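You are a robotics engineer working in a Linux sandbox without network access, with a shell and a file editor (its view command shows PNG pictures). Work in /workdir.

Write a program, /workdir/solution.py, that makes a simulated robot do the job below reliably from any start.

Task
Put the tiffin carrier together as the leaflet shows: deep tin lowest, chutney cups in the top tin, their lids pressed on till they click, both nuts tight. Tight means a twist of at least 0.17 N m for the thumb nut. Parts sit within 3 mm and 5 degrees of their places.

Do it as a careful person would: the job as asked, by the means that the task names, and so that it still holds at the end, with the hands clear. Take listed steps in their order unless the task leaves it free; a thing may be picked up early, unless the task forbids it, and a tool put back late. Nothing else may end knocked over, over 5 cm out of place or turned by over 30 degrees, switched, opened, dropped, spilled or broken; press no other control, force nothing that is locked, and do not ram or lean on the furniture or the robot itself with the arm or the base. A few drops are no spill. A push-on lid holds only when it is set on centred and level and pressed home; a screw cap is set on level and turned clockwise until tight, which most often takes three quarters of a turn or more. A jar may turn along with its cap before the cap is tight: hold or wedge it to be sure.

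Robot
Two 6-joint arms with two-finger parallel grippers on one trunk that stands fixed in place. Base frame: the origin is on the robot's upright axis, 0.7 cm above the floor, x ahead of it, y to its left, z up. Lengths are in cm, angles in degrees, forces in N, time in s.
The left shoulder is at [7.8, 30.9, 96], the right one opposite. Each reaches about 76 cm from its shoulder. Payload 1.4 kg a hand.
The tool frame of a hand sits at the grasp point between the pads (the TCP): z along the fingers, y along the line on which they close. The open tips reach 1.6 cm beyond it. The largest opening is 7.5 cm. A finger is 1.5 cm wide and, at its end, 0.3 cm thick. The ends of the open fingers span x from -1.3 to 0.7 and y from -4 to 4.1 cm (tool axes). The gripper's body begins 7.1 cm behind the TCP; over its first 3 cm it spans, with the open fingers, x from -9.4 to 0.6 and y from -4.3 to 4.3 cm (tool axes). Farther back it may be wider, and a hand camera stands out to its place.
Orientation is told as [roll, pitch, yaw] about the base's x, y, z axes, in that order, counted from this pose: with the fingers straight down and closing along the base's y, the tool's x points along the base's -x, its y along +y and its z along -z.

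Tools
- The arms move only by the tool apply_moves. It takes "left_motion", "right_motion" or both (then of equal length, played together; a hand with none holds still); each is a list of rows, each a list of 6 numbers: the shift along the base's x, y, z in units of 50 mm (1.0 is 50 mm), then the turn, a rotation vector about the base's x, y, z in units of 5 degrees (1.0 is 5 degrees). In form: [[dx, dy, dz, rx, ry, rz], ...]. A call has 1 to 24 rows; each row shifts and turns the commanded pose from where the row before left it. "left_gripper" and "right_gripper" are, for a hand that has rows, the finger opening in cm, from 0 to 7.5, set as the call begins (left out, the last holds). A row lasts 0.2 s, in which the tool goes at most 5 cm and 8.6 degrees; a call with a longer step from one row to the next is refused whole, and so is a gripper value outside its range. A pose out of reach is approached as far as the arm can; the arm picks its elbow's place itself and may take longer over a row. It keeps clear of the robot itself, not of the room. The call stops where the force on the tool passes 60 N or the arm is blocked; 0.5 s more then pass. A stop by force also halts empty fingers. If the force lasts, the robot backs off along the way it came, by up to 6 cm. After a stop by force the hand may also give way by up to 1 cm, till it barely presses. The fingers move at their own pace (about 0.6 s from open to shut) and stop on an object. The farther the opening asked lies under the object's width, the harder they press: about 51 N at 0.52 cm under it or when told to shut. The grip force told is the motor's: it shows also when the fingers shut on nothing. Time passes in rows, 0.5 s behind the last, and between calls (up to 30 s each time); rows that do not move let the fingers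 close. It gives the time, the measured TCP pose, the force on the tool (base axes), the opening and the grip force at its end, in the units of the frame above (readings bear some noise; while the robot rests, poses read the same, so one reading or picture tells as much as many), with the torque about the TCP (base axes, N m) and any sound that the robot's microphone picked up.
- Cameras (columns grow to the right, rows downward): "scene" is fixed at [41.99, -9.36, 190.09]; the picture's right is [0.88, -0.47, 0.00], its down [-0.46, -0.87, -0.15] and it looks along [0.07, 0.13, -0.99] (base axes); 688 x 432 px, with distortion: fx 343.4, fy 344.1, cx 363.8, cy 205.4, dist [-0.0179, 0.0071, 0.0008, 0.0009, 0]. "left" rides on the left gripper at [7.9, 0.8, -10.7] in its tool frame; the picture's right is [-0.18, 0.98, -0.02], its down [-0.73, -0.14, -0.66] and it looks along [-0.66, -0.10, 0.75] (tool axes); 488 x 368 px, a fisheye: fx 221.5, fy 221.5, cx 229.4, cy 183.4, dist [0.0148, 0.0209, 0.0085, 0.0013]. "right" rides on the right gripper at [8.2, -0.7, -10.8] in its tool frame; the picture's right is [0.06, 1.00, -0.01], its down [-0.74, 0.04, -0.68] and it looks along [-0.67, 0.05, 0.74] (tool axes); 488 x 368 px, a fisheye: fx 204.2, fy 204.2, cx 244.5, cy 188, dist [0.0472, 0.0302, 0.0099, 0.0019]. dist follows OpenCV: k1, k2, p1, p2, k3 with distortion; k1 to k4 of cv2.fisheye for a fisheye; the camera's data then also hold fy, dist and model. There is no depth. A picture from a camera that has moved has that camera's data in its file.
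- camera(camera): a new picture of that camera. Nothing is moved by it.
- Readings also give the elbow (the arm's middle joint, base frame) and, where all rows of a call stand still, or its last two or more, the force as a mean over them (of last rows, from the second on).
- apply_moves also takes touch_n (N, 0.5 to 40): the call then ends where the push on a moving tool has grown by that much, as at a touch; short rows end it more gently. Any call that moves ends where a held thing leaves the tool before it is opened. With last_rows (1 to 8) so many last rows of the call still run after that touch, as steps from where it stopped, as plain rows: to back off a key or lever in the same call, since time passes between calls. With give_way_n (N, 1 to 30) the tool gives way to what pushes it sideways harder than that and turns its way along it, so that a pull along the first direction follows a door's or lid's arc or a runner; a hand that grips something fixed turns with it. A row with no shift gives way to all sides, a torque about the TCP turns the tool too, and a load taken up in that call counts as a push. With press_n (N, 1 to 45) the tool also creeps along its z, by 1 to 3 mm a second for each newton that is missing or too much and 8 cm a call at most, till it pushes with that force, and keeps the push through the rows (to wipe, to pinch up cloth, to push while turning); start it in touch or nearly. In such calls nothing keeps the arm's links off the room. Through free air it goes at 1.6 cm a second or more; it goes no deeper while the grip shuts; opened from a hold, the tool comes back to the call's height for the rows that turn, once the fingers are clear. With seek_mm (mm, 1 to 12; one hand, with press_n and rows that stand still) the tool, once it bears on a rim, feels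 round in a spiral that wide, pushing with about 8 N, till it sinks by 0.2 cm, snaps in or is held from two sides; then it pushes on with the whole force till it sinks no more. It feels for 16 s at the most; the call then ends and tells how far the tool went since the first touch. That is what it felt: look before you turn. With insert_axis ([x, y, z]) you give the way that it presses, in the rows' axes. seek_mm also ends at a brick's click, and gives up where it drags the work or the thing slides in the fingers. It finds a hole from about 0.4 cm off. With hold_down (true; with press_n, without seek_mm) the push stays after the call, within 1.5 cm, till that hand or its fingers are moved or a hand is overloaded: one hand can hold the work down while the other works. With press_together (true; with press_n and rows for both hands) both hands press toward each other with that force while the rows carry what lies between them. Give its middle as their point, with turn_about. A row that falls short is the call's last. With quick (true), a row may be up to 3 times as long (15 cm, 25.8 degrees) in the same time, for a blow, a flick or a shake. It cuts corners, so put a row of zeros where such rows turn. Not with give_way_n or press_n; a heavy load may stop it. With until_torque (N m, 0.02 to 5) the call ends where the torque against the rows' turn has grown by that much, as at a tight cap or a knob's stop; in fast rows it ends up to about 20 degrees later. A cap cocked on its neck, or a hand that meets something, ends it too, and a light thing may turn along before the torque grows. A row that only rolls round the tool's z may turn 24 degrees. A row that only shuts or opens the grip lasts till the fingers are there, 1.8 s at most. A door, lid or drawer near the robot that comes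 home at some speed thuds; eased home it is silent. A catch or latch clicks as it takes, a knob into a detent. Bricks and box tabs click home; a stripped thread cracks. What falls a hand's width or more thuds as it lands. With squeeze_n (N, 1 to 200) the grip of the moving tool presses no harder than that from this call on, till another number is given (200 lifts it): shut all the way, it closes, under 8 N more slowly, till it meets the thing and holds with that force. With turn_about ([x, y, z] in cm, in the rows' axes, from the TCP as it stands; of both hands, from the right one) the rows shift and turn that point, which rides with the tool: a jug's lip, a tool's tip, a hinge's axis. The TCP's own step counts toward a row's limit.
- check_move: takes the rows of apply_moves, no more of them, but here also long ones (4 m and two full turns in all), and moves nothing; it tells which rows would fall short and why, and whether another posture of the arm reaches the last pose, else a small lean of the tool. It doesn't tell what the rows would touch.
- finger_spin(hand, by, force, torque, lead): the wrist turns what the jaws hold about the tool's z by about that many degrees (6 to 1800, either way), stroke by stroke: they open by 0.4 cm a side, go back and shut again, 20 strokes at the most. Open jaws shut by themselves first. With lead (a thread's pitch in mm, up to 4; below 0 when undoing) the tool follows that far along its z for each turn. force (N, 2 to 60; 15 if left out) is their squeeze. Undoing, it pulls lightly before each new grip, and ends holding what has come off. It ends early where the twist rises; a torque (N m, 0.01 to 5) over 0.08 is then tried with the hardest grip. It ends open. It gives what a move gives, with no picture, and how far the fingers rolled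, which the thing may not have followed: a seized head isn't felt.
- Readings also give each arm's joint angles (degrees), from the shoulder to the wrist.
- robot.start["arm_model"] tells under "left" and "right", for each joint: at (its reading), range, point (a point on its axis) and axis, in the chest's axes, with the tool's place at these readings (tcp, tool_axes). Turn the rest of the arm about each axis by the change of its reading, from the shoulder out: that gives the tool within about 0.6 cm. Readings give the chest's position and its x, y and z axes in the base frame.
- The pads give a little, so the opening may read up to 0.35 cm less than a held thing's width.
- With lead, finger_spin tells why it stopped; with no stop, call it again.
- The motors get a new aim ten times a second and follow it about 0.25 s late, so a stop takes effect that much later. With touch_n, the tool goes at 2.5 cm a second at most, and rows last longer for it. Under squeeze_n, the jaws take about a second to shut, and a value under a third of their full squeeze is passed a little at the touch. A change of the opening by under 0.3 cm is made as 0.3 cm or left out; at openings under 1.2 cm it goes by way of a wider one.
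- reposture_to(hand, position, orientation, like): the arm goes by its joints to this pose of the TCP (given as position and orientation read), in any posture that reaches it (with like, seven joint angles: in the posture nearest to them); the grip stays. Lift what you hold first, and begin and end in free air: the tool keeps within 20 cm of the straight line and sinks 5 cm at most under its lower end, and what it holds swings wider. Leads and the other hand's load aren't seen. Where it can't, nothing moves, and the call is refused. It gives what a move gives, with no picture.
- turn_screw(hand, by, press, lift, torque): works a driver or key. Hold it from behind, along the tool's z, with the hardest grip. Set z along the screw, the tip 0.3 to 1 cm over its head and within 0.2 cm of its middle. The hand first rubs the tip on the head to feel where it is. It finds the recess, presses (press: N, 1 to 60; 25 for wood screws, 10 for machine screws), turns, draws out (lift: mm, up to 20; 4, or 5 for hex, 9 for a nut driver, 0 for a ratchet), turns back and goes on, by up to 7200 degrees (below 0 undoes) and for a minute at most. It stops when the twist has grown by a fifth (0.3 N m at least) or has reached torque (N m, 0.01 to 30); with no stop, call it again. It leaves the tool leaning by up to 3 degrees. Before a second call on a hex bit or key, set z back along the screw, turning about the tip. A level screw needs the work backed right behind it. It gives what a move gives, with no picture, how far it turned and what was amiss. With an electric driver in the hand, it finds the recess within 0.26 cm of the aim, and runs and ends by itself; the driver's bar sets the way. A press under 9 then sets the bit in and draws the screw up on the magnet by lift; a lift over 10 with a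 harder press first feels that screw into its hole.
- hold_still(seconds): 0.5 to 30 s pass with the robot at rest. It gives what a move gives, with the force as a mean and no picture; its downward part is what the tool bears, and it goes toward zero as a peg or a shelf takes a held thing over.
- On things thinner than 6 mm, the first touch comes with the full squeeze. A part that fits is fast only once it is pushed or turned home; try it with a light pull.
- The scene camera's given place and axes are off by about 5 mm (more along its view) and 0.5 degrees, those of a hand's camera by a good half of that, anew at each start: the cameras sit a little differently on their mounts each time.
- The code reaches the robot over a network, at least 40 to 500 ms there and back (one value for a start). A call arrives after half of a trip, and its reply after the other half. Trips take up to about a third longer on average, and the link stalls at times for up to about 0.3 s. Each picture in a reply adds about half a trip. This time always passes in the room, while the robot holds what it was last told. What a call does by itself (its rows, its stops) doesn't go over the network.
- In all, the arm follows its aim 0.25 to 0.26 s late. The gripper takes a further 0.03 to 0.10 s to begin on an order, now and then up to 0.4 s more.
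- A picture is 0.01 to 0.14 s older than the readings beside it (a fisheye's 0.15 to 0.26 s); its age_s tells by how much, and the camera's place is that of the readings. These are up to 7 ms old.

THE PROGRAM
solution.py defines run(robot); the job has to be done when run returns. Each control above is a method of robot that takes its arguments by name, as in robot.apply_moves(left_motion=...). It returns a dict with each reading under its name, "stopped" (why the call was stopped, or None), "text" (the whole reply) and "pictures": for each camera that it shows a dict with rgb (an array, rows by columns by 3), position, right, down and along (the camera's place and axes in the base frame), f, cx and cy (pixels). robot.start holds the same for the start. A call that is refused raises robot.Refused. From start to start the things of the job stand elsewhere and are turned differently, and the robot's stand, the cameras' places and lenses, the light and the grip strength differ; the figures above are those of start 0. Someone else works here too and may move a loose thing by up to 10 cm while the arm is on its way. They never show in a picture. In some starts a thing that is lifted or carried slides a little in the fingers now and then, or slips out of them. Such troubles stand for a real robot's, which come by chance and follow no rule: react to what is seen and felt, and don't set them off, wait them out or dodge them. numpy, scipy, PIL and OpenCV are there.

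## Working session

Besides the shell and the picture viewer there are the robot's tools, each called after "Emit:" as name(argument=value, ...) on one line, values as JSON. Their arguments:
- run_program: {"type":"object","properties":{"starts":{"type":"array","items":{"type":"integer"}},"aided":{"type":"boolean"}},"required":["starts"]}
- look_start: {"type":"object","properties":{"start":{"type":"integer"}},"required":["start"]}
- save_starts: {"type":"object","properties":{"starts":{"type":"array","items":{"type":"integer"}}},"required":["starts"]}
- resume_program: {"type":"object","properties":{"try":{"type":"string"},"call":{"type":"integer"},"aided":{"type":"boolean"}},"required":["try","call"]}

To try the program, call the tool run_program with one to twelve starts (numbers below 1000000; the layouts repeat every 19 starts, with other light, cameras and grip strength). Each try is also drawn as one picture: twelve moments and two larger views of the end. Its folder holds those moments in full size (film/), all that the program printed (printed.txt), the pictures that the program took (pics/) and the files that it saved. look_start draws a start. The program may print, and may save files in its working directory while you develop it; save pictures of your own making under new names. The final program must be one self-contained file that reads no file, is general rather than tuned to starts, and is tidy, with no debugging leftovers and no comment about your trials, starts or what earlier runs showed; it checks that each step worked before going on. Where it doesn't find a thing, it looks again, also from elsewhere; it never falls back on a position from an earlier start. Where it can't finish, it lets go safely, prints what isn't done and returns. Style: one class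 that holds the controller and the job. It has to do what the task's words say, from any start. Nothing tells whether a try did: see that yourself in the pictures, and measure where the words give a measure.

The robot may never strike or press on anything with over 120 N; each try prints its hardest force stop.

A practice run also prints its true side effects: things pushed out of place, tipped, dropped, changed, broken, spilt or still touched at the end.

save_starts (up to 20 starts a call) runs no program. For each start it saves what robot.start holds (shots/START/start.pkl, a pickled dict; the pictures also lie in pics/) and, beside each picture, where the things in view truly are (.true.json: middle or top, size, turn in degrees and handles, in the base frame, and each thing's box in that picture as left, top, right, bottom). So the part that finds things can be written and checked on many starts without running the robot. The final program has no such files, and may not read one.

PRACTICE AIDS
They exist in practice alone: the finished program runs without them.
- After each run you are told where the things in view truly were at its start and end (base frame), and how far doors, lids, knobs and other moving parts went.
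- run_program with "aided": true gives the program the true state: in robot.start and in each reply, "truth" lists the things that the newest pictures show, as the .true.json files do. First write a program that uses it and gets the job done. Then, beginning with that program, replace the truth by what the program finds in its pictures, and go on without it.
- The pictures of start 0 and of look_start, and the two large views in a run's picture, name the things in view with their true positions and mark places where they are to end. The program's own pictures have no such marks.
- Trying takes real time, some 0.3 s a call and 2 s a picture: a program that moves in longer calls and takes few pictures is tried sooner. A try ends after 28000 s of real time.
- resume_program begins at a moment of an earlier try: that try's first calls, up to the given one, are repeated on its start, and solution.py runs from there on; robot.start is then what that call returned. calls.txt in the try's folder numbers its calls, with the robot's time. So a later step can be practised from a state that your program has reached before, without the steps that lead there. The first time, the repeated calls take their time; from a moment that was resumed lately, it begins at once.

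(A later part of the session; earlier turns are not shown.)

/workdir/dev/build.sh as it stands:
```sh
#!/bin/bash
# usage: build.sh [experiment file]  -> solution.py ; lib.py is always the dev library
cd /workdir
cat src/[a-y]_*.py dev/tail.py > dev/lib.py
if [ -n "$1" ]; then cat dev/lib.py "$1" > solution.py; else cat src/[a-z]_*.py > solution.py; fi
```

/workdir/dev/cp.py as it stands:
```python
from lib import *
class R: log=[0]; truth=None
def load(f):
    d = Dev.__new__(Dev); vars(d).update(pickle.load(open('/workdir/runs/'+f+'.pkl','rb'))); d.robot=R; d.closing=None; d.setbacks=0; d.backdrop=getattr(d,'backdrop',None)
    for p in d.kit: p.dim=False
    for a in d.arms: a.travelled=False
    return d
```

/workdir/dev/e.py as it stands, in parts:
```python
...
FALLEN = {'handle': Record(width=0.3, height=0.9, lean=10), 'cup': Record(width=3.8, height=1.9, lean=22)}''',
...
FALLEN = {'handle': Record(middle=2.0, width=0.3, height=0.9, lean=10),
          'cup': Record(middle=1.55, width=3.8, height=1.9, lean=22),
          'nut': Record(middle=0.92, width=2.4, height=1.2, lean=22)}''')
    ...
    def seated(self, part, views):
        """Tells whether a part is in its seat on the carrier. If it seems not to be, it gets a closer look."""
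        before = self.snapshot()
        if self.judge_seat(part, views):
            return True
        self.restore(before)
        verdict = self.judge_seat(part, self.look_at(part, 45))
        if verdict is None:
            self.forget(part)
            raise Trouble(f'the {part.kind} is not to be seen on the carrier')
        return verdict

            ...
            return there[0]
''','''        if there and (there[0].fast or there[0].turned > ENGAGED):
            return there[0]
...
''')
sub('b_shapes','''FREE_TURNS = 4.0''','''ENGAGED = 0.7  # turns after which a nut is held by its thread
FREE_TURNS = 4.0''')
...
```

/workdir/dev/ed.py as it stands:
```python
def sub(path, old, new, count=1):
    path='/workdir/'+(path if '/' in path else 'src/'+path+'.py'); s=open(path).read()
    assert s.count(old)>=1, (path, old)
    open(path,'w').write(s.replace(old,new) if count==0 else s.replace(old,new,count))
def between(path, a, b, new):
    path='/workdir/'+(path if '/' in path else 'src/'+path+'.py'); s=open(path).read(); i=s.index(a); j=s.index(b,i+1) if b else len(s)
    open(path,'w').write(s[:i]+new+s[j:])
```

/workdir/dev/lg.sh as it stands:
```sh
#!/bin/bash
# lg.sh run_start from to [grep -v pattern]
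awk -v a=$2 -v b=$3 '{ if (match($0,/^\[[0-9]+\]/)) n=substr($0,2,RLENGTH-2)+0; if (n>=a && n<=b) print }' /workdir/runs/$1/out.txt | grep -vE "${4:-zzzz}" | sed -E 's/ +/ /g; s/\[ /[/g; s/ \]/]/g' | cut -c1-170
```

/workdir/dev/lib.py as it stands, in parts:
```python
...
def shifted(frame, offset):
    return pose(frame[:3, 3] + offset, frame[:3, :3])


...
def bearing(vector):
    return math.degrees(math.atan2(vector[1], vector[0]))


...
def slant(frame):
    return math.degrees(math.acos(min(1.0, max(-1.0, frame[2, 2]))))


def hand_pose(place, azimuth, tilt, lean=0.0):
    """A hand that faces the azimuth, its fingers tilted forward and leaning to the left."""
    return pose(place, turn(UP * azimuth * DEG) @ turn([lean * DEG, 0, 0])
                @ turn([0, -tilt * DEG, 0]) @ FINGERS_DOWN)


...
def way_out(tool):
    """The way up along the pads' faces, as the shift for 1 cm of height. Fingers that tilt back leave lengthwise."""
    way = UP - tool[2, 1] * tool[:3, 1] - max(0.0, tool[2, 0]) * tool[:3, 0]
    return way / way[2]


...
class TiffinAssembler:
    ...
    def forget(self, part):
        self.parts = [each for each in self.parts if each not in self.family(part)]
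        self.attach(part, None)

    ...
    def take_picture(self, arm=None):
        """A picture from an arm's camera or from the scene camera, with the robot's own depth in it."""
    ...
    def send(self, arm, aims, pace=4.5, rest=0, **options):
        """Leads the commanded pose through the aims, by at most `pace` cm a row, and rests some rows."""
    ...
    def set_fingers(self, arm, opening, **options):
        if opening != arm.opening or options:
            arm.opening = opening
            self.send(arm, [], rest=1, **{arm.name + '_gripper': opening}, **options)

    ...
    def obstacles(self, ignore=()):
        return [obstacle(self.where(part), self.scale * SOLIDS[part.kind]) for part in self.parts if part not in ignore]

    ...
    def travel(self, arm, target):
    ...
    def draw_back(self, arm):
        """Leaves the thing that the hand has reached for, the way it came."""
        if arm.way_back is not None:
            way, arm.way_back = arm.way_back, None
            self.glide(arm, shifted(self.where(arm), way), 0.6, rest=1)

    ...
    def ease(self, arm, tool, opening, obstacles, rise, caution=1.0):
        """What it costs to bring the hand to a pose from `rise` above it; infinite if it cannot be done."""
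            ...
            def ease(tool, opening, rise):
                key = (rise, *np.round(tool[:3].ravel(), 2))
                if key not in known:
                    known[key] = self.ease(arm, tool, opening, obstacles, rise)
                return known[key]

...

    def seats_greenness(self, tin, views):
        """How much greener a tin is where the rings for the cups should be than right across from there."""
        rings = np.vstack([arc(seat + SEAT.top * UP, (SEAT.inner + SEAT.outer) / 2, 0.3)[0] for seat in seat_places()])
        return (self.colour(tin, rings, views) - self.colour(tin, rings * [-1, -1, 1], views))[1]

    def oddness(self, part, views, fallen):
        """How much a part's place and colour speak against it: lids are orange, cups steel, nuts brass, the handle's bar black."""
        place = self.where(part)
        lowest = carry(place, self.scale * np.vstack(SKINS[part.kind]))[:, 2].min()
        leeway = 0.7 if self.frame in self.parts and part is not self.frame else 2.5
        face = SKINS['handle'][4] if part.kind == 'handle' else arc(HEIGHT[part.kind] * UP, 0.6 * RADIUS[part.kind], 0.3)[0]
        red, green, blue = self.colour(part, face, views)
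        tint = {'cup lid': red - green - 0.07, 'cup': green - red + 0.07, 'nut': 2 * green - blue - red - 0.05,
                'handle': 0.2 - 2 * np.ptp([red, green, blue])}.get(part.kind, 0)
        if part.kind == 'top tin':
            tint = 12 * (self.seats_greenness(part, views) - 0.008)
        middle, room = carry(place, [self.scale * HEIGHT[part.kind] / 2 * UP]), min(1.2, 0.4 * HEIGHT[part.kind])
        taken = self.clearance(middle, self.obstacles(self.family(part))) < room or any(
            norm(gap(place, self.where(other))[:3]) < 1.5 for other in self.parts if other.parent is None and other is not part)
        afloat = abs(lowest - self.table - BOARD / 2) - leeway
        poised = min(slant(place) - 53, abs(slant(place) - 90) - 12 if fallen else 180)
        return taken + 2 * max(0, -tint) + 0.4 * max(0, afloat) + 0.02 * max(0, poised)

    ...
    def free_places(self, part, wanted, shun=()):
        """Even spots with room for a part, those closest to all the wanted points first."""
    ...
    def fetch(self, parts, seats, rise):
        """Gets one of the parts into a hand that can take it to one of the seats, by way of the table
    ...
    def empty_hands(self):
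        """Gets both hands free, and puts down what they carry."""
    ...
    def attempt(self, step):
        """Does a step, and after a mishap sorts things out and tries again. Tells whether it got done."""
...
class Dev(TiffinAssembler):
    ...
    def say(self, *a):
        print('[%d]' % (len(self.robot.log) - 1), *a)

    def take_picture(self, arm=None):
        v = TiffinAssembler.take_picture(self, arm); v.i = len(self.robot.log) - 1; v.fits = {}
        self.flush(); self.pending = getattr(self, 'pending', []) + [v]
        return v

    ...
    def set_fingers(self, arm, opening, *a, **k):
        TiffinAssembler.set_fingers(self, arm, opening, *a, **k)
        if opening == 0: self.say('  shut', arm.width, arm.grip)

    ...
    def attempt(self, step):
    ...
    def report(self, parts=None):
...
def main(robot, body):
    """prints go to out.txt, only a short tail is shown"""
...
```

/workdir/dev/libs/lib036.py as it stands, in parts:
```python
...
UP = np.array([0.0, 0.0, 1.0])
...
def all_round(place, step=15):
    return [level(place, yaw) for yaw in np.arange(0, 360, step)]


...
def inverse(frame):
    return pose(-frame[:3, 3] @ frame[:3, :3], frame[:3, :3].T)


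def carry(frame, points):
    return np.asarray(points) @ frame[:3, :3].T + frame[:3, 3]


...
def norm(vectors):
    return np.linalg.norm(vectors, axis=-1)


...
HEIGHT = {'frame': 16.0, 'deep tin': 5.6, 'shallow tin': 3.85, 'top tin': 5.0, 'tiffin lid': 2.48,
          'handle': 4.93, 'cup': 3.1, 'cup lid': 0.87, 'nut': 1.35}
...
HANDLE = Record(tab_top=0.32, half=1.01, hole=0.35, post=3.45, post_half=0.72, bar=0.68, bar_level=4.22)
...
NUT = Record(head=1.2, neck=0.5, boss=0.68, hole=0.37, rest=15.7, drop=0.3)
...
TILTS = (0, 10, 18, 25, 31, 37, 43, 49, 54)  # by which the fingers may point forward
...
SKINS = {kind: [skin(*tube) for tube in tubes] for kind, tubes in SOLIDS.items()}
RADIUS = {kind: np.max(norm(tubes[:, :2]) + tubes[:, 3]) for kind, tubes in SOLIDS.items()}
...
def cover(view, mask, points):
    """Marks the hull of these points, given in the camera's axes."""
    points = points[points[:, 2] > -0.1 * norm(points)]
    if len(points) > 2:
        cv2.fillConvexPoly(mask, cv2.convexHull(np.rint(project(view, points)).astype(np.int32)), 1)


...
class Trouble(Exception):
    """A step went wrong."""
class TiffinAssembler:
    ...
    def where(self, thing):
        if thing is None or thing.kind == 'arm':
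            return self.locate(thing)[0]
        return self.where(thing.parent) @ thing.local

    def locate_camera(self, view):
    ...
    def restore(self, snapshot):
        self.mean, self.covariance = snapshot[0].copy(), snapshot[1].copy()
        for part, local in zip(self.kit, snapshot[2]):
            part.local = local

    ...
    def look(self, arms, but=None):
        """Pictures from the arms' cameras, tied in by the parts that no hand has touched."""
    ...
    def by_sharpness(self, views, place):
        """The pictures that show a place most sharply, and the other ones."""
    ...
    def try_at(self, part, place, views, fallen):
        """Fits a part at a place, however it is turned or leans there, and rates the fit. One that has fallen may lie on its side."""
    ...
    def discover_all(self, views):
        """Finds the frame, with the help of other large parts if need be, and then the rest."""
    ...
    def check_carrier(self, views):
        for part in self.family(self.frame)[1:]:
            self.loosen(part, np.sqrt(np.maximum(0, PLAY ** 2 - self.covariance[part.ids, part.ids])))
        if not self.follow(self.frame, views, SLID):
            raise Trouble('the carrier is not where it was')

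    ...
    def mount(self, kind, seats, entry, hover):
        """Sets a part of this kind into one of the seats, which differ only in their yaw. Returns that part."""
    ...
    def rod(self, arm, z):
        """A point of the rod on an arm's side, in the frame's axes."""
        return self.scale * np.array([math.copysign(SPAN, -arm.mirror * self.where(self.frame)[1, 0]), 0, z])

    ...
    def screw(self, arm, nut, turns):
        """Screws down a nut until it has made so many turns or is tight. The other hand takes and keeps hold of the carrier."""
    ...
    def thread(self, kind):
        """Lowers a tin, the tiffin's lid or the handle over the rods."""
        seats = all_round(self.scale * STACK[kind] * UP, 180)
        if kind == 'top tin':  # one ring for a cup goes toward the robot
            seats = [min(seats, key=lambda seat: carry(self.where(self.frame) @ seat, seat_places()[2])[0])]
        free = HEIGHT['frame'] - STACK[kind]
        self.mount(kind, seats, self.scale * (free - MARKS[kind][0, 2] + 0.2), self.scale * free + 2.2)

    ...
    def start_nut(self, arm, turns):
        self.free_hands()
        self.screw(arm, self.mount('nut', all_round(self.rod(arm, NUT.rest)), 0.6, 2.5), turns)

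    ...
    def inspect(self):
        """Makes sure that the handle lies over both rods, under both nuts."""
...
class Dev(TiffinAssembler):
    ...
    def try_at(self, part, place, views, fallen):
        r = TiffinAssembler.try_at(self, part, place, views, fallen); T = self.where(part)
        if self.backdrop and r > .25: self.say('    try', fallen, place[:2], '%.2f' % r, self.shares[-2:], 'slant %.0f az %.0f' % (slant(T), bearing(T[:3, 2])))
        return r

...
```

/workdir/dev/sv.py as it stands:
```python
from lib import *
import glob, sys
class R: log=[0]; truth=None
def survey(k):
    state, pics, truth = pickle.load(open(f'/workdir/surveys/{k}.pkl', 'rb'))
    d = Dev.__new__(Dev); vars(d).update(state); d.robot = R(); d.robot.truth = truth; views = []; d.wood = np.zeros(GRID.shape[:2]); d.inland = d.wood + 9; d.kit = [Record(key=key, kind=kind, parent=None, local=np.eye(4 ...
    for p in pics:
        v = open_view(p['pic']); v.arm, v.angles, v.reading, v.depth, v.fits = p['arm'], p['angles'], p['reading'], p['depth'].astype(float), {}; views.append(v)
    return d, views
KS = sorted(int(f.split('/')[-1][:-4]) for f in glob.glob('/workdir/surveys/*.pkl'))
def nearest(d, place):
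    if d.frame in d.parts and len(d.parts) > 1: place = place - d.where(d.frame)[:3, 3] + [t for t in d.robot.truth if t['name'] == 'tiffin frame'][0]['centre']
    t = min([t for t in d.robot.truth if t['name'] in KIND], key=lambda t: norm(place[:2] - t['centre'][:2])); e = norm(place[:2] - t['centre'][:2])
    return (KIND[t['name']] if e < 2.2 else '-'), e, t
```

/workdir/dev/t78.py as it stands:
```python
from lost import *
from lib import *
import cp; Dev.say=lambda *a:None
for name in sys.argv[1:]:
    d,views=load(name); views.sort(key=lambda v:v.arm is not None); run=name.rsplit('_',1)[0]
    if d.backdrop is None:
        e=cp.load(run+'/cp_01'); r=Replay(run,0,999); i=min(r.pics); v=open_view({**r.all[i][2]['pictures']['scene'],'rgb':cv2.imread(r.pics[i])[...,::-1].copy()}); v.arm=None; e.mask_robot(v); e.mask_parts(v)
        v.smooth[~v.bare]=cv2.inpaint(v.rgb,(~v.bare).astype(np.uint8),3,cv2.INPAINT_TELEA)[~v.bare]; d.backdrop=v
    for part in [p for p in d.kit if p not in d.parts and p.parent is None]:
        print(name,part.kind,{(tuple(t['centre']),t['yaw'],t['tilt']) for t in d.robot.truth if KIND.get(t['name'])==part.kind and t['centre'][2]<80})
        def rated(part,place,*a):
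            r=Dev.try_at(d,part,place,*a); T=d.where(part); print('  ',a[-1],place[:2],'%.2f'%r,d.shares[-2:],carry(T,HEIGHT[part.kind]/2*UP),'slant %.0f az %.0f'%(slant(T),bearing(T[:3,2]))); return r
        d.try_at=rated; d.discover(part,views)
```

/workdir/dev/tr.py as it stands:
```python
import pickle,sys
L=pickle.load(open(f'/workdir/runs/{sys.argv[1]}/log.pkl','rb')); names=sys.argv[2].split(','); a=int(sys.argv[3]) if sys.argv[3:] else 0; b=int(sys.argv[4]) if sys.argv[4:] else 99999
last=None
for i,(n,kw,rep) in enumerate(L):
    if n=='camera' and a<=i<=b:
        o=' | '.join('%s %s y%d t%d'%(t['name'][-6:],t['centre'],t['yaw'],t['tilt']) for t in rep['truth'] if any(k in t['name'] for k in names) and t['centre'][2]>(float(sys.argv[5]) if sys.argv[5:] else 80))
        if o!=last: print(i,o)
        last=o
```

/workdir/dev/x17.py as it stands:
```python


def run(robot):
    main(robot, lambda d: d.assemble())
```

```bash
cd /workdir/dev; python - <<'E'
s=open('e.py').read()
s=s[:s.index("sub('b_shapes','''FREE_TURNS")]
s=s.replace("there[0].turned > ENGAGED","there[0].turned").replace('''            return True
        self.restore(before)
        verdict''','''            return True
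        if RADIUS[part.kind] < 5:
            self.restore(before)
        verdict''')
s+='''
sub('j_screw',\'\'\'        views = self.look(self.arms)
        self.check_carrier(views)
        if not self.seated(nut, views):
            raise Trouble('a nut is off its rod')
\'\'\',\'\'\'        self.check_carrier(self.look(self.arms))
\'\'\')
sub('j_screw',\'\'\'                nut.fast = False
                raise\'\'\',\'\'\'                nut.fast, nut.turned = False, 0.0
                raise\'\'\')
sub('j_screw',\'\'\'        if nut.fast or nut.turned >= turns:
            return
        nut.twists = [0.0]\'\'\',\'\'\'        if nut.turned >= turns:
            return
        nut.fast, nut.twists = False, [0.0]\'\'\')
between('k_job','    def start_nut(','    def inspect(',\'\'\'    def fasten(self, arm, turns=math.inf):
        """Screws down the nut on an arm's side, after setting it on its rod if it is not there yet."""
        if self.setbacks and all(nut.parent is None for nut in self.kit[-2:]):
            self.thread('handle')
        self.screw(arm, self.mount('nut', all_round(self.rod(arm, NUT.rest)), 0.6, 2.5), turns)

\'\'\')
sub('k_job',\'\'\'        steps += [('left nut', partial(self.start_nut, self.left, FREE_TURNS)),
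                  ('right nut', partial(self.start_nut, self.right, math.inf))]
        steps += [(f'tightening the {arm.name} nut', partial(self.tighten_nut, arm)) for arm in self.arms]\'\'\',
\'\'\'        steps += [('left nut', partial(self.fasten, self.left, FREE_TURNS)), ('right nut', partial(self.fasten, self.right))]
        steps += [(f'tightening the {arm.name} nut', partial(self.fasten, arm)) for arm in self.arms]\'\'\')
sub('k_job','for count in range(6):','for count in range(8):')
sub('f_grasp',\'\'\'            tips = [((x, 0, 2.0 - side * (0.5 - tilt / 58) if x else 0.55 * HEIGHT[kind]), side, tilt) for side in (1, -1)
                    for x in ((HANDLE.post, -HANDLE.post) if kind == 'handle' else (0,)) for tilt in TILTS]
            fallen = FALLEN[kind]
\'\'\',\'\'\'            fallen = FALLEN[kind]
            tips = [((x, 0, fallen.middle - side * (0.5 - tilt / 58) * bool(x)), side, tilt) for side in (1, -1)
                    for x in ((HANDLE.post, -HANDLE.post) if kind == 'handle' else (0,)) for tilt in TILTS]
\'\'\')
'''
open('e.py','w').write(s)
E
cp -r ../src /tmp/src036; python e.py; cd ..; bash dev/build.sh dev/x17.py; cd dev; OMP_NUM_THREADS=1 python lost.py 036_start113 1200 1250 2>&1 | tail -3 &  OMP_NUM_THREADS=1 python lost.py 036_start126 620 2>&1 | tail -3; wait;  OMP_NUM_THREADS=1 python lost.py 036_start118 1480 2>&1 | tail -3
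```

```text
Setback: the cup is not to be seen on the carrier
036_start126 621 ['cup']
036_start113 1203 ['nut']
Setback: the fingers missed the nut
036_start113 1251 ['nut']
Setback: the fingers do not get down around the nut
036_start118 1482 ['nut']
```

```bash
cd /workdir/dev; export OMP_NUM_THREADS=1; f() { python t78.py $* 2>&1 | awk '!/^ / || $0 ~ /\] 0\.[3-9][0-9] \[/' | cut -c1-170; }; f 036_start113_1200 036_start113_1250 036_start118_1480 036_start126_620 > /tmp/a.txt & f 033_start101_1144 033_start108_1249 035_start105_107 035_start105_889 > /tmp/b.txt; wait; cat /tmp/a.txt /tmp/b.txt
```

```text
036_start113_1200 nut {((45.1, -14.8, 75.6), 3.0, 90), ((71.6, -21.5, 74.1), -14.0, 0)}
   True [ 43.5 -15. ] 0.40 ['0.40/113', '0.34/30'] [ 44.23 -14.68  76.06] slant 94 az -97
   True [37.5 38.5] 0.33 ['0.40/67', '0.09/53'] [36.95 38.56 75.14] slant 105 az 172
   True [ 43.75 -15.  ] 0.43 ['0.43/118', '0.35/30'] [ 44.21 -14.65  76.08] slant 93 az -95
   False [ 21. -58.] 0.30 ['0.30/49', '0.00/0'] [ 20.32 -58.25  74.98] slant 33 az 106
   True [36.   -3.75] 0.47 ['0.48/86', '0.35/35'] [35.54 -3.99 74.9 ] slant 98 az 168
   False [39.   21.25] 0.30 ['0.41/87', '0.00/0'] [38.17 21.09 74.43] slant 38 az -12
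036_start113_1250 nut {((45.1, -14.8, 75.6), 3.0, 90), ((71.6, -21.5, 74.1), -14.0, 0)}
   True [ 43.25 -14.75] 0.61 ['0.63/132', '0.47/30'] [ 44.27 -14.98  75.77] slant 89 az -89
   True [38.25 43.25] 0.31 ['0.38/63', '0.10/56'] [37.79 43.44 75.15] slant 105 az 171
   True [ 44. -15.] 0.61 ['0.64/130', '0.44/30'] [ 44.27 -14.99  75.76] slant 89 az -88
036_start118_1480 nut {((36.4, -38.5, 75.1), -39.0, 48)}
   True [36.5  39.25] 0.49 ['0.55/52', '0.26/63'] [36.05 39.6  75.66] slant 78 az -6
   False [ 36.25 -38.75] 0.45 ['0.45/90', '0.38/60'] [ 36.25 -38.68  75.18] slant 47 az -138
   True [ 26.5  -61.75] 0.47 ['0.51/54', '0.00/0'] [ 26.76 -62.25  75.49] slant 55 az -97
   False [79.5  49.25] 0.34 ['0.34/91', '0.22/40'] [79.32 49.15 75.07] slant 36 az 14
036_start126_620 cup {((41.4, -9.8, 75.2), 81.0, 0), ((38.6, -20.2, 75.2), 49.0, 0)}
   True [41.  -4.5] 0.46 ['0.46/108', '0.35/41'] [40.85 -3.94 75.42] slant 96 az 174
   False [ 39.75 -13.5 ] 0.30 ['0.30/176', '0.24/78'] [ 40.15 -12.8   75.48] slant 3 az -122
   True [40.5  -6.25] 0.47 ['0.47/108', '0.37/41'] [40.78 -4.9  75.15] slant 96 az 174
033_start101_1144 cup {((49.6, 26.7, 75.4), 37.0, 0)}
   True [49.75 27.5 ] 0.56 ['0.56/151', '0.60/49'] [49.47 27.   75.12] slant 3 az -108
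   True [49.5 27. ] 0.55 ['0.55/154', '0.60/49'] [49.45 26.97 75.12] slant 2 az -103
033_start108_1249 handle {((48.8, -25.1, 75.0), 75.0, 94)}
   True [ 48.25 -24.75] 0.54 ['0.54/383', '0.59/286'] [ 49.03 -25.38  74.67] slant 100 az 165
   True [ 45.5  -24.25] 0.65 ['0.66/251', '0.58/401'] [ 48.9  -25.33  74.64] slant 95 az 165
035_start105_107 handle {((48.4, -43.3, 74.8), -59.0, 94)}
   True [ 48.25 -44.75] 0.62 ['0.62/374', '0.58/146'] [ 48.46 -43.04  74.66] slant 96 az -149
035_start105_889 handle {((47.5, -44.8, 76.3), 120.0, 0)}
   True [ 47.75 -45.25] 0.43 ['0.49/442', '0.40/134'] [ 47.97 -44.59  76.14] slant 11 az 36
   True [ 47.5  -44.75] 0.45 ['0.48/441', '0.37/136'] [ 47.98 -44.55  76.19] slant 12 az 35
```

```bash
cd /workdir/dev; export OMP_NUM_THREADS=1; cat > t92.py <<'E'
import sv, lost
from sv import *
Dev.say=lambda *a:None
def contrast(self, part, views):
    out=[]
    for view in views:
        mask = np.zeros(view.lit.shape, np.uint8)
        cover(view, mask, carry(inverse(self.locate_camera(view)[0]) @ self.where(part), self.scale * np.vstack(SKINS[part.kind])))
        ring = cv2.dilate(mask, np.ones((11, 11))) > cv2.dilate(mask, np.ones((7, 7)))
        inside, around = view.smooth[(cv2.erode(mask,np.ones((3,3))) > 0) & view.bare][::2], view.smooth[ring & view.bare][::2]
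        if len(inside) and len(around): out += list(np.percentile(norm(inside[:, None] - around), 8, axis=1))
    return np.percentile(out or [0],[30,50,70])
def note(d,k,part,a,rating):
    if RADIUS[part.kind]<5 and rating>.33:
        name,e,t=nearest(d,carry(d.where(part),HEIGHT[part.kind]/2*UP)); print(k,part.kind.replace(' ',''),name==part.kind and e<1.2,'%.2f'%rating,*contrast(d,part,d.by_sharpness(a[1],a[0])[0]).round(),name.replace(' ',''))
for k in sys.argv[1:]:
    if '_' in k:
        d,views=lost.load(k); views.sort(key=lambda v:v.arm is not None)
    else: d,views=survey(int(k))
    def rated(part,*a):
        r=Dev.try_at(d,part,*a); note(d,k,part,a,r); return r
    d.try_at=rated; d.discover_all(views)
E
python t92.py 036_start113_1200 036_start113_1250 036_start118_1480 036_start126_620 1 3 6 11 19 21 23 > /tmp/a.txt 2>&1 & python t92.py 25 27 2 5 9 12 20 22 24 26 > /tmp/b.txt 2>&1; wait; cat /tmp/a.txt /tmp/b.txt > /tmp/c.txt; for k in nut cup cuplid; do grep " $k True" /tmp/c.txt | sort -k6 -n | head -6; echo; grep " $k False" /tmp/c.txt | sort -k6 -n -r | head -30 | cut -d' ' -f4,6,8 | tr '\n' ';'; echo; done
```

```text
3 nut True 0.74 27.0 29.0 47.0 nut
23 nut True 0.55 24.0 34.0 53.0 nut
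26 nut True 0.65 31.0 36.0 41.0 nut
5 nut True 0.52 34.0 39.0 55.0 nut
5 nut True 0.53 33.0 39.0 55.0 nut
036_start118_1480 nut True 0.45 38.0 43.0 58.0 nut

0.37 76.0 -;0.49 23.0 -;0.34 12.0 -;0.47 7.0 -;0.42 6.0 -;0.47 6.0 -;0.45 5.0 -;0.36 5.0 -;0.46 4.0 -;0.49 3.0 -;0.46 2.0 -;0.33 2.0 -;
27 cup True 0.55 17.0 19.0 23.0 cup
27 cup True 0.65 17.0 19.0 22.0 cup
19 cup True 0.68 19.0 21.0 23.0 cup
21 cup True 0.62 19.0 23.0 27.0 cup
11 cup True 0.60 21.0 24.0 32.0 cup
11 cup True 0.60 21.0 24.0 32.0 cup

0.47 7.0 -;0.46 5.0 -;0.45 4.0 handle;
25 cuplid True 0.74 17.0 30.0 41.0 cuplid
25 cuplid True 0.65 21.0 31.0 42.0 cuplid
25 cuplid True 0.73 18.0 31.0 42.0 cuplid
20 cuplid True 0.76 18.0 32.0 54.0 cuplid
1 cuplid True 0.79 29.0 40.0 70.0 cuplid
2 cuplid True 0.78 33.0 42.0 53.0 cuplid
```

```bash
cd /workdir/dev; cat > e.py <<'E'
from ed import *
sub('g_survey','''    def seats_greenness(''','''    def contrast(self, part, views):
        """How much the colours within a part's outline differ from all those just around it."""
        differences = [0]
        for view in views:
            mask, frame = np.zeros(view.lit.shape, np.uint8), inverse(self.locate_camera(view)[0]) @ self.where(part)
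            cover(view, mask, carry(frame, self.scale * np.vstack(SKINS[part.kind])))
            ring = cv2.dilate(mask, np.ones((11, 11))) > cv2.dilate(mask, np.ones((7, 7)))
            inside, around = (view.smooth[area & view.bare][::2] for area in (cv2.erode(mask, np.ones((3, 3))) > 0, ring))
            if len(inside) and len(around):
                differences += list(np.percentile(norm(inside[:, None] - around), 8, axis=1))
        return np.median(differences)

    def seats_greenness(''')
sub('g_survey','''        return taken + 2 * max(0, -tint) + 0.4 * max(0, afloat) + 0.02 * max(0, poised)''','''        pale = 15 - self.contrast(part, views) if RADIUS[part.kind] < 5 else 0
        return taken + np.maximum(0, [-tint, afloat, poised, pale]) @ [2, 0.4, 0.02, 0.02]''')
E
python e.py; cat > x19.py <<'E'


def topple(d, part, rng):
    arm, _ = d.fetch([part], all_round(15 * UP), 3); places = d.free_places(part, [d.right.foot + [rng.uniform(30, 50), rng.uniform(-15, 15), 0]]); place = places[0]; tools = []
    for a, tilt, lean in itertools.product(range(-90, 91, 15), range(-60, 50, 10), range(-60, 61, 10)):
        R = hand_pose([0, 0, 0], bearing(place - arm.foot) + a, tilt, lean); P = R @ part.local
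        if not (72 if part.kind == 'nut' else 65) < slant(P) < 100: continue
        tool = shifted(R, place - carry(P, 1.5 * UP) * [1, 1, 0] + (0.6 - carry(R, d.body(arm))[:, 2].min()) * UP)
        if d.ease(arm, tool, 6, d.obstacles([part]), 4) < 9 and (tool @ part.local)[2, 3] < place[2] + 4: tools.append(tool)
    tool = tools[rng.integers(len(tools))]; d.travel(arm, tool); d.set_fingers(arm, arm.width + 1.5); d.send(arm, [], rest=4)
    d.forget(part); arm.load = None; arm.way_back = 7 * way_out(tool); d.draw_back(arm)


def body(d):
    d.attempt(d.survey); rng = np.random.default_rng(int(d.left.reading[0, 3] * 100))
    for kind in ('nut', 'cup'):
        part = min((p for p in d.kit if p.kind == kind), key=lambda p: norm(d.where(p)[:2, 3] - [60, -30]))
        d.say('TOPPLE', kind); old = d.grasps
        d.grasps = lambda *a: [g for g in old(*a) if 180 - slant(g.tool) > 40]
        try: topple(d, part, rng)
        except Exception as t: d.say('topple failed', repr(t)); d.empty_hands()
        del d.grasps
        if d.attempt(d.survey):
            d.report([part]); d.attempt(partial(d.stand_up, part))
        d.attempt(d.empty_hands); d.take_picture(); d.say('RESULT'); d.report([part])


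def run(robot): main(robot, body)
E
cd ..; bash dev/build.sh dev/x19.py; sed -i 's/for count in range(8):/for count in range(2):/' solution.py; cp dev/lib.py dev/libs/lib037.py
```

```text
(no output)
```

Emit:
run_program(starts=[113,118,126,131], aided=true)

```text
start 113: the program ran to its end; ended at 439 s after 283 calls; force stops 0; side effects: none; picture: runs/037_start113/film.png
truly, at the start (base frame, cm): tiffin frame middle [51.6, 7.5, 81.6], turned -89.0 degrees; deep tiffin tin middle [45.1, 25.4, 77.1], turned 123.0 degrees; shallow tiffin tin middle [47.5, 41.2, 76.2], turned 171.0 degrees; top tiffin tin middle [61.9, 24.2, 76.8], turned -54.0 degrees; tiffin lid middle [62.3, 40.9, 75.5], turned 120.0 degrees; tiffin handle middle [55.9, -19.5, 76.8], turned 71.0 degrees; chutney cup middle [31.4, -22.8, 75.6], turned 2.0 degrees; chutney cup middle [32.4, -31.2, 75.0], turned -120.0 degrees; chutney cup middle [45.3, -33.5, 75.0], turned -50.0 degrees; cup lid middle [49.2, -10.2, 74.7], turned -145.0 degrees; cup lid middle [44.1, -15.6, 74.7], turned 38.0 degrees; cup lid middle [34.4, -11.9, 74.7], turned 144.0 degrees; thumb nut middle [34.1, 2.0, 74.1], turned 144.0 degrees; thumb nut middle [71.6, -21.5, 74.1], turned -14.0 degrees; tin board middle [55.5, 32.9, 73.9], turned -99.0 degrees; cup board middle [46.5, -15.1, 73.9], turned -100.0 degrees
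truly, at the end (base frame, cm): tiffin frame middle [51.6, 7.5, 81.6], turned -89.0 degrees; deep tiffin tin middle [45.1, 25.4, 77.1], turned 123.0 degrees; shallow tiffin tin middle [47.5, 41.2, 76.2], turned 171.0 degrees; top tiffin tin middle [61.9, 24.2, 76.8], turned -54.0 degrees; tiffin lid middle [62.3, 40.9, 75.5], turned 120.0 degrees; tiffin handle middle [55.9, -19.5, 76.8], turned 71.0 degrees; chutney cup middle [31.4, -22.8, 75.6], turned 2.0 degrees; chutney cup middle [32.4, -31.2, 75.0], turned -120.0 degrees; chutney cup middle [31.6, -38.1, 75.0], turned -3.0 degrees; cup lid middle [49.2, -10.2, 74.7], turned -145.0 degrees; cup lid middle [44.1, -15.6, 74.7], turned 38.0 degrees; cup lid middle [34.4, -11.9, 74.7], turned 144.0 degrees; thumb nut middle [34.1, 2.0, 74.1], turned 144.0 degrees; thumb nut middle [73.3, -21.0, 74.7], turned -80.0 degrees
282] CHECKPOINT 07
[283] RESULT
[283] cup         true [31.6, -38.1, 75.0] -3.0 0 err [0.23 1.62 2.03] yaw -42.5 tilt 22.7
[283] real 425 s, cpu 94 s

start 118: the program ran to its end; ended at 432 s after 277 calls; force stops 0; side effects: none; picture: runs/037_start118/film.png
truly, at the start (base frame, cm): tiffin frame middle [48.8, -5.3, 81.9], turned -118.0 degrees; deep tiffin tin middle [42.3, 38.6, 77.5], turned 100.0 degrees; shallow tiffin tin middle [54.7, 21.3, 76.7], turned -39.0 degrees; top tiffin tin middle [41.9, 19.0, 77.3], turned 99.0 degrees; tiffin lid middle [67.5, 40.3, 75.7], turned 73.0 degrees; tiffin handle middle [59.7, -35.2, 77.2], turned -93.0 degrees; chutney cup middle [39.0, 3.6, 75.6], turned -124.0 degrees; chutney cup middle [43.2, -22.0, 76.3], turned -152.0 degrees; chutney cup middle [34.6, -5.7, 75.6], turned 100.0 degrees; cup lid middle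 [34.6, -16.0, 74.5], turned 165.0 degrees; cup lid middle [48.9, -26.9, 75.3], turned -1.0 degrees; cup lid middle [44.3, -37.4, 75.3], turned 66.0 degrees; thumb nut middle [60.5, -18.7, 75.5], turned 107.0 degrees; thumb nut middle [36.4, -38.5, 75.1], turned -39.0 degrees; cup board middle [49.9, -28.0, 74.4], turned -95.0 degrees; tin board middle [50.2, 28.2, 74.4], turned -95.0 degrees
truly, at the end (base frame, cm): 
[274] STEP 6 stand_up ['cup'] t=430
[275] CHECKPOINT 06
[275] STEP 7 empty_hands [] t=431
[276] CHECKPOINT 07
[277] RESULT
[277] real 432 s, cpu 91 s

start 126: the program ran to its end; ended at 477 s after 309 calls; force stops 0; side effects: none; picture: runs/037_start126/film.png
truly, at the start (base frame, cm): tiffin frame middle [59.7, 4.0, 81.7], turned -81.0 degrees; deep tiffin tin middle [54.5, 20.6, 77.2], turned -123.0 degrees; shallow tiffin tin middle [53.4, 34.4, 76.4], turned 167.0 degrees; top tiffin tin middle [68.4, 19.8, 77.0], turned -51.0 degrees; tiffin lid middle [70.0, 34.4, 75.7], turned -51.0 degrees; tiffin handle middle [66.3, -23.1, 77.0], turned 82.0 degrees; chutney cup middle [38.6, -20.2, 75.2], turned 49.0 degrees; chutney cup middle [50.2, -30.2, 76.1], turned 61.0 degrees; chutney cup middle [41.4, -9.8, 75.2], turned 81.0 degrees; cup lid middle [48.6, 4.0, 74.1], turned -79.0 degrees; cup lid middle [52.7, -18.6, 75.0], turned -36.0 degrees; cup lid middle [40.2, -29.0, 74.6], turned -66.0 degrees; thumb nut middle [53.3, -33.7, 74.6], turned -25.0 degrees; thumb nut middle [61.7, -17.3, 75.2], turned 136.0 degrees; cup board middle [56.2, -20.8, 74.1], turned -96.0 degrees; tin board middle [61.9, 27.9, 74.1], turned -96.0 degrees
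truly, at the end (base frame, cm): tiffin frame middle [59.7, 4.0, 81.7], turned -81.0 degrees; deep tiffin tin middle [54.5, 20.6, 77.2], turned -123.0 degrees; shallow tiffin tin middle [53.4, 34.4, 76.4], turned 167.0 degrees; top tiffin tin middle [68.4, 19.8, 77.0], turned -51.0 degrees; tiffin lid middle [70.0, 34.4, 75.7], turned -51.0 degrees; tiffin handle middle [66.3, -22.9, 77.0], turned 81.0 degrees; chutney cup middle [38.6, -20.2, 75.2], turned 49.0 degrees; chutney cup middle [47.1, -16.7, 76.5], turned -167.0 degrees; chutney cup middle [41.4, -9.8, 75.2], turned 81.0 degrees; cup lid middle [48.6, 4.0, 74.1], turned -79.0 degrees; cup lid middle [52.8, -18.3, 75.0], turned -36.0 degrees; cup lid middle [40.2, -28.8, 74.6], turned -62.0 degrees; thumb nut middle [53.0, -32.8, 74.5], turned -28.0 degrees; thumb nut middle [61.8, -17.0, 75.2], turned 135.0 degrees
truly, parts that move: brown carton back bottom flap turns from 90 (shut) to 0 (open) degrees: 0 at the start, 0 to 0 on the way, 0 at the end
 CHECKPOINT 07
[309] RESULT
[309] cup         true [47.1, -16.7, 76.5] -167.0 90 err [-0.06 -0.04 -0.2 ] yaw 1.3 tilt 91.7
[309] real 453 s, cpu 97 s

start 131: the program ran to its end; ended at 495 s after 299 calls; force stops 0; side effects: none; picture: runs/037_start131/film.png
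truly, at the start (base frame, cm): tiffin frame middle [60.0, 0.5, 82.4], turned -79.0 degrees; deep tiffin tin middle [44.5, 20.0, 78.2], turned 14.0 degrees; shallow tiffin tin middle [44.8, 35.5, 77.4], turned 178.0 degrees; top tiffin tin middle [62.9, 18.8, 78.0], turned -44.0 degrees; tiffin lid middle [60.6, 35.1, 76.7], turned 133.0 degrees; tiffin handle middle [63.3, -19.9, 77.8], turned 75.0 degrees; chutney cup middle [48.9, -15.0, 76.9], turned -99.0 degrees; chutney cup middle [39.3, -23.6, 76.2], turned -19.0 degrees; chutney cup middle [44.7, -34.3, 76.2], turned -55.0 degrees; cup lid middle [41.4, -3.7, 75.1], turned 61.0 degrees; cup lid middle [54.6, -22.3, 75.8], turned -58.0 degrees; cup lid middle [43.7, -11.4, 75.6], turned 132.0 degrees; thumb nut middle [50.9, -43.6, 75.3], turned -174.0 degrees; thumb nut middle [58.2, -12.9, 76.1], turned 9.0 degrees; cup board middle [55.7, -21.6, 75.1], turned -88.0 degrees; tin board middle [54.6, 26.7, 75.1], turned -89.0 degrees
truly, at the end (base frame, cm): tiffin frame middle [60.0, 0.5, 82.4], turned -79.0 degrees; deep tiffin tin middle [44.5, 20.0, 78.2], turned 14.0 degrees; shallow tiffin tin middle [44.8, 35.5, 77.4], turned 178.0 degrees; top tiffin tin middle [62.9, 18.8, 78.0], turned -44.0 degrees; tiffin lid middle [60.6, 35.1, 76.7], turned 133.0 degrees; tiffin handle middle [63.3, -19.8, 77.8], turned 75.0 degrees; chutney cup middle [48.9, -15.0, 76.9], turned -99.0 degrees; chutney cup middle [39.3, -23.6, 76.2], turned -19.0 degrees; chutney cup middle [43.9, -36.5, 76.5], turned 165.0 degrees; cup lid middle [41.4, -3.7, 75.1], turned 61.0 degrees; cup lid middle [54.6, -22.3, 75.8], turned -59.0 degrees; cup lid middle [43.8, -11.4, 75.6], turned 133.0 degrees; thumb nut middle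 [48.4, -28.0, 76.1], turned 161.0 degrees; thumb nut middle [58.2, -12.9, 76.1], turned 8.0 degrees
298] CHECKPOINT 07
[299] RESULT
[299] cup         true [43.9, -36.5, 76.5] 165.0 90 err [0.15 0.11 0.06] yaw 1.1 tilt 92.3
[299] real 432 s, cpu 71 s
```

```bash
cd /workdir/runs; for r in 037*; do echo == $r; grep -E "TOPPLE|topple|Setback|RESULT|true|FIND|shut|Error|!!" $r/out.txt | sed -E 's/ +/ /g' | cut -c1-120; done
```

```text
== 037_start113
[73] TOPPLE nut
[98] shut 0.0 41.6
[98] topple failed Trouble('the fingers missed the nut')
[138] nut true [73.3, -21.0, 74.7] -80.0 90 err [-0.49 -0.25 0.21] yaw 78.8 tilt 47.9
[141] RESULT
[141] nut true [73.3, -21.0, 74.7] -80.0 90 err [-0.49 -0.25 0.21] yaw 78.8 tilt 47.9
[141] TOPPLE cup
[156] FIND AGAIN cup
[166] cup true [44.3, -39.9, 75.0] -56.0 0 err [-0.87 -0.27 0.37] yaw 56.0 tilt 2.6
[191] shut 3.78 25.8
[235] cup true [40.6, -39.6, 75.4] -56.0 90 err [-0.95 -0.18 0.34] yaw -0.6 tilt 90.3
[260] shut 3.81 24.8
[283] RESULT
[283] cup true [31.6, -38.1, 75.0] -3.0 0 err [0.23 1.62 2.03] yaw -42.5 tilt 22.7
== 037_start118
[37] TOPPLE nut
[63] shut 2.31 21.3
[108] nut true [49.6, -31.0, 76.1] 21.0 90 err [-0.13 -0.11 -0.05] yaw 0.4 tilt 91.2
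[138] shut 2.31 21.9
[169] RESULT
[169] TOPPLE cup
[196] shut 3.67 24.0
[277] RESULT
== 037_start126
[37] TOPPLE nut
[77] shut 0.0 44.4
[77] topple failed Trouble('the fingers missed the nut')
[117] nut true [53.0, -32.8, 74.5] -28.0 18 err [-0.01 -0.12 0.15] yaw 22.2 tilt 31.5
[120] RESULT
[120] nut true [53.0, -32.8, 74.5] -28.0 18 err [-0.01 -0.12 0.15] yaw 22.2 tilt 31.5
[120] TOPPLE cup
[145] shut 3.72 27.2
[191] cup true [47.1, -16.7, 76.5] -167.0 90 err [-0.03 -0.04 -0.2 ] yaw 0.4 tilt 88.9
[199] FIND AGAIN cup
[209] cup true [47.1, -16.7, 76.5] -167.0 90 err [-0.13 -0.09 -0.22] yaw 0.4 tilt 89.2
[217] FIND AGAIN cup
[227] cup true [47.1, -16.7, 76.5] -167.0 90 err [-0.16 -0.11 -0.23] yaw 0.3 tilt 89.3
Setback: the cup cannot be stood up
Setback: the fingers do not get down around the cup
[309] RESULT
[309] cup true [47.1, -16.7, 76.5] -167.0 90 err [-0.06 -0.04 -0.2 ] yaw 1.3 tilt 91.7
== 037_start131
[37] TOPPLE nut
[62] shut 2.3 26.9
[106] nut true [48.4, -28.0, 76.1] 161.0 0 err [0.24 0.11 0.14] yaw 18.9 tilt 3.8
[109] RESULT
[109] nut true [48.4, -28.0, 76.1] 161.0 0 err [0.24 0.11 0.14] yaw 18.9 tilt 3.8
[109] TOPPLE cup
[135] shut 3.56 25.5
[180] cup true [43.9, -36.5, 76.5] 165.0 90 err [ 0.1 0.19 -0.02] yaw 3.0 tilt 86.1
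Setback: the fingers do not get down around the cup
Setback: the fingers do not get down around the cup
[299] RESULT
[299] cup true [43.9, -36.5, 76.5] 165.0 90 err [0.15 0.11 0.06] yaw 1.1 tilt 92.3
```

```bash
cd /workdir/dev; F='follow (top|deep|shal|tiffin|cup lid|handle|frame)|frame true|None'; echo 113; bash lg.sh 037_start113 73 138 "$F|follow cup" | cut -c1-130; python tr.py 037_start113 nut 73 140 0 | cut -c38-; echo 118; bash lg.sh 037_start118 139 277 "$F" | grep -E "nut|try|discov" | cut -c1-130; echo 126;  bash lg.sh 037_start126 37 77 "$F" | cut -c1-130; python tr.py 037_start126 nut 37 120 0 | cut -c1-42;  bash lg.sh 037_start126 192 309 "$F|follow nut" | uniq -w 18 | cut -c1-130; echo 131; bash lg.sh 037_start131 181 235 "$F|follow nut" | uniq -w 18| cut -c1-130
```

```text
113
[73] CHECKPOINT 01
[73] TOPPLE nut
[73] plan nut 13 right cost 2.7 tilt 43 0.0s
[77] follow nut 0.70/62 0.72/61 moved [-0.02 -0.01 0.] [-0. -0.1 -0.] 
[84] lower 0.11 of 0.00 in 7 calls miss [-0.14 -0.03] lag [-0.12 -0.13 0.18]
[86] follow nut 0.52/76 0.53/76 moved [-0.01 -0.01 -0.02] [0.1 -0. 0.] 
[91] lower 0.51 of 0.00 in 5 calls miss [-0.35 0.02] lag [-0.27 -0.09 -0.2]
[97] lower -0.01 of 0.00 in 6 calls miss [0.01 -0.06] lag [-0.02 -0.13 0.5]
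[98] shut 0.0 41.6
[98] topple failed Trouble('the fingers missed the nut')
[103] STEP 2 survey [] t=190
[137] follow nut 0.67/85 0.67/85 moved [-0.02 0.01 0.03] [0.1 -0.4 0.] 
[137] follow nut 0.08/168 0.12/168 moved [0. 0. 0.] [0. 0. 0.] FAILED
[137] try True [71.75 -20.75] 0.56 ['0.56/94', '0.32/48'] slant 1 az -60
[137] try True [72. -21.25] 0.69 ['0.69/79', '0.32/48'] slant 45 az -173
[137] discover nut [73.23 -21.16 74.48]
[138] CHECKPOINT 02
[138] nut true [73.3, -21.0, 74.7] -80.0 90 err [-0.49 -0.25 0.21] yaw 78.8 tilt 47.9
[138] STEP 3 stand_up ['nut'] t=243
 mb nut [71.6, -21.5, 74.1] y-14 t0
| mb nut [73.3, -21.0, 74.7] y-80 t90
118
[141] follow nut 0.32/63 0.31/63 0.40/64 0.41/65 moved [-0.15 0.49 -0.54] [-8. -3.1 2.7] 
[145] follow nut 0.34/63 0.44/69 0.40/63 0.40/63 moved [0.07 -0.05 -0.14] [-0.1 -1.7 -0.6] 
[164] follow nut 0.06/74 0.06/77 0.05/97 0.06/95 moved [0. 0. 0.] [0. 0. 0.] FAILED
[239] follow nut 0.49/134 0.47/134 moved [-0.01 0.02 0.01] [-0.1 0.1 0.] 
[239] follow nut 0.61/108 0.61/105 moved [0.11 0.42 -0.39] [-2.4 -0.4 0.2] 
[239] try True [47.75 -33.25] 0.39 ['0.55/165', '0.41/40'] slant 61 az -86
[239] discover cup False
[273] follow nut 0.44/98 0.48/98 moved [-0. 0.03 0.02] [-0. 0. 0.] 
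[273] follow nut 0.54/86 0.53/84 moved [0.12 0.49 -0.41] [-1.3 0.1 0.2] 
[273] try True [47.75 -33.25] 0.38 ['0.55/106', '0.52/115'] slant 61 az -85
[273] try True [49.25 -33.75] 0.45 ['0.61/175', '0.37/52'] slant 61 az -86
[273] discover cup [48.85 -32.29 76.28]
126
[37] CHECKPOINT 01
[37] TOPPLE nut
[37] plan nut 13 right cost 3.5 tilt 49 0.1s
[42] follow nut 0.19/39 0.29/37 0.44/59 0.48/60 moved [-0.1 0.2 0.62] [35.8 -5.9 -5.4] 
[42] plan nut 13 right cost 2.8 tilt 49 0.0s
[46] follow nut 0.30/24 0.32/24 0.44/48 0.42/48 moved [-0.01 0.22 -0.23] [-1.4 0.7 0.5] 
[54] lower -0.04 of 0.00 in 8 calls miss [0.06 -0.07] lag [-0.16 -0.01 0.13]
[56] follow nut 0.37/49 0.42/44 0.47/52 0.35/27 moved [-0. 0.1 -0.05] [1.2 0.6 0.7] 
[62] lower 0.06 of 0.00 in 6 calls miss [0.22 -0.02] lag [-0.13 -0.03 0.11]
[76] lower -0.03 of 0.00 in 14 calls miss [0.04 0.05] lag [-0.39 -0.12 1.43]
[77] shut 0.0 44.4
[77] topple failed Trouble('the fingers missed the nut')
42 mb nut [53.3, -33.7, 74.6] y-25 t36 | m
84 mb nut [53.0, -32.8, 74.5] y-28 t18 | m
[195] follow cup 0.37/101 0.37/101 0.40/101 0.40/94 moved [0.02 0. 0.03] [0. -0. -0.] 
[195] plan cup 9 right cost 1.7 tilt 66 0.1s
[199] follow cup 0.09/103 0.10/97 0.14/101 0.15/101 moved [0. 0. 0.] [0. 0. 0.] FAILED
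[199] FIND AGAIN cup
[209] try True [47.25 -16.25] 0.59 ['0.59/125', '0.00/0'] slant 89 az 105
[209] try True [39.75 -13.25] 0.37 ['0.49/53', '0.17/13'] slant 105 az 174
[209] try True [44. -17.5] 0.61 ['0.61/119', '0.00/0'] slant 89 az 104
[209] discover cup [47.3 -18.29 76.29]
[209] cup true [47.1, -16.7, 76.5] -167.0 90 err [-0.13 -0.09 -0.22] yaw 0.4 tilt 89.2
[209] plan cup 9 right cost 1.9 tilt 64 0.1s
[213] follow cup 0.45/101 0.48/95 0.47/100 0.46/99 moved [0.08 -0.02 0.02] [0.3 -0. -0.1] 
[213] plan cup 9 right cost 1.7 tilt 66 0.1s
[217] follow cup 0.08/103 0.09/97 0.16/101 0.14/101 moved [0. 0. 0.] [0. 0. 0.] FAILED
[217] FIND AGAIN cup
[227] try True [47.25 -16.25] 0.61 ['0.61/123', '0.00/0'] slant 89 az 104
[227] try False [39. -25.5] 0.33 ['0.48/108', '0.49/42'] slant 9 az 174
[227] try True [47.25 -16.5] 0.59 ['0.59/130', '0.00/0'] slant 89 az 104
[227] try True [39.75 -13.5] 0.35 ['0.43/72', '0.00/0'] slant 104 az 173
[227] try True [44. -17.5] 0.59 ['0.59/119', '0.00/0'] slant 89 az 104
[227] discover cup [47.28 -18.31 76.26]
[227] cup true [47.1, -16.7, 76.5] -167.0 90 err [-0.16 -0.11 -0.23] yaw 0.3 tilt 89.3
[227] plan cup 9 right cost 1.9 tilt 64 0.1s
[231] follow cup 0.45/101 0.48/95 0.47/101 0.45/97 moved [0.09 -0.02 0.02] [0.4 -0. 0.] 
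[231] plan cup 9 right cost 1.7 tilt 66 0.1s
[235] follow cup 0.10/103 0.10/96 0.14/101 0.13/101 moved [0. 0. 0.] [0. 0. 0.] FAILED
Setback: the cup cannot be stood up
[272] follow cup 0.63/341 0.62/341 moved [0.01 -0. 0.01] [0.1 -0. 0.] 
[272] plan cup 9 right cost 2.2 tilt 63 0.1s
[276] follow cup 0.46/101 0.48/101 0.46/99 0.47/99 moved [0.03 -0.02 0.02] [-0.1 -0.1 -0.1] 
[284] lower 0.05 of 0.00 in 8 calls miss [-0.07 -0.01] lag [-0.12 0.13 0.31]
[286] follow cup 0.36/113 0.37/113 0.35/112 0.34/110 moved [0. -0.01 0.02] [0.3 0.1 0.1] 
[301] lower -1.65 of 0.00 in 15 calls miss [0.47 -1.94] lag [1.67 -4.29 0.12]
Setback: the fingers do not get down around the cup
[301] STEP 7 empty_hands [] t=465
[308] CHECKPOINT 07
[309] RESULT
[309] cup true [47.1, -16.7, 76.5] -167.0 90 err [-0.06 -0.04 -0.2] yaw 1.3 tilt 91.7
[309] real 453 s, cpu 97 s
131
[185] follow cup 0.45/102 0.47/100 0.46/101 0.47/95 moved [0.03 0.01 -0.] [0.4 -0.2 -0.6] 
[193] lower 0.06 of 0.00 in 8 calls miss [0.05 0.02] lag [0.24 -0.16 0.22]
[195] follow cup 0.45/114 0.46/114 0.47/114 0.46/116 moved [-0.01 0. 0.02] [0.2 -0. 0.] 
[211] lower -1.14 of 0.00 in 16 calls miss [0.49 1.61] lag [3.56 2.42 0.06]
Setback: the fingers do not get down around the cup
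```

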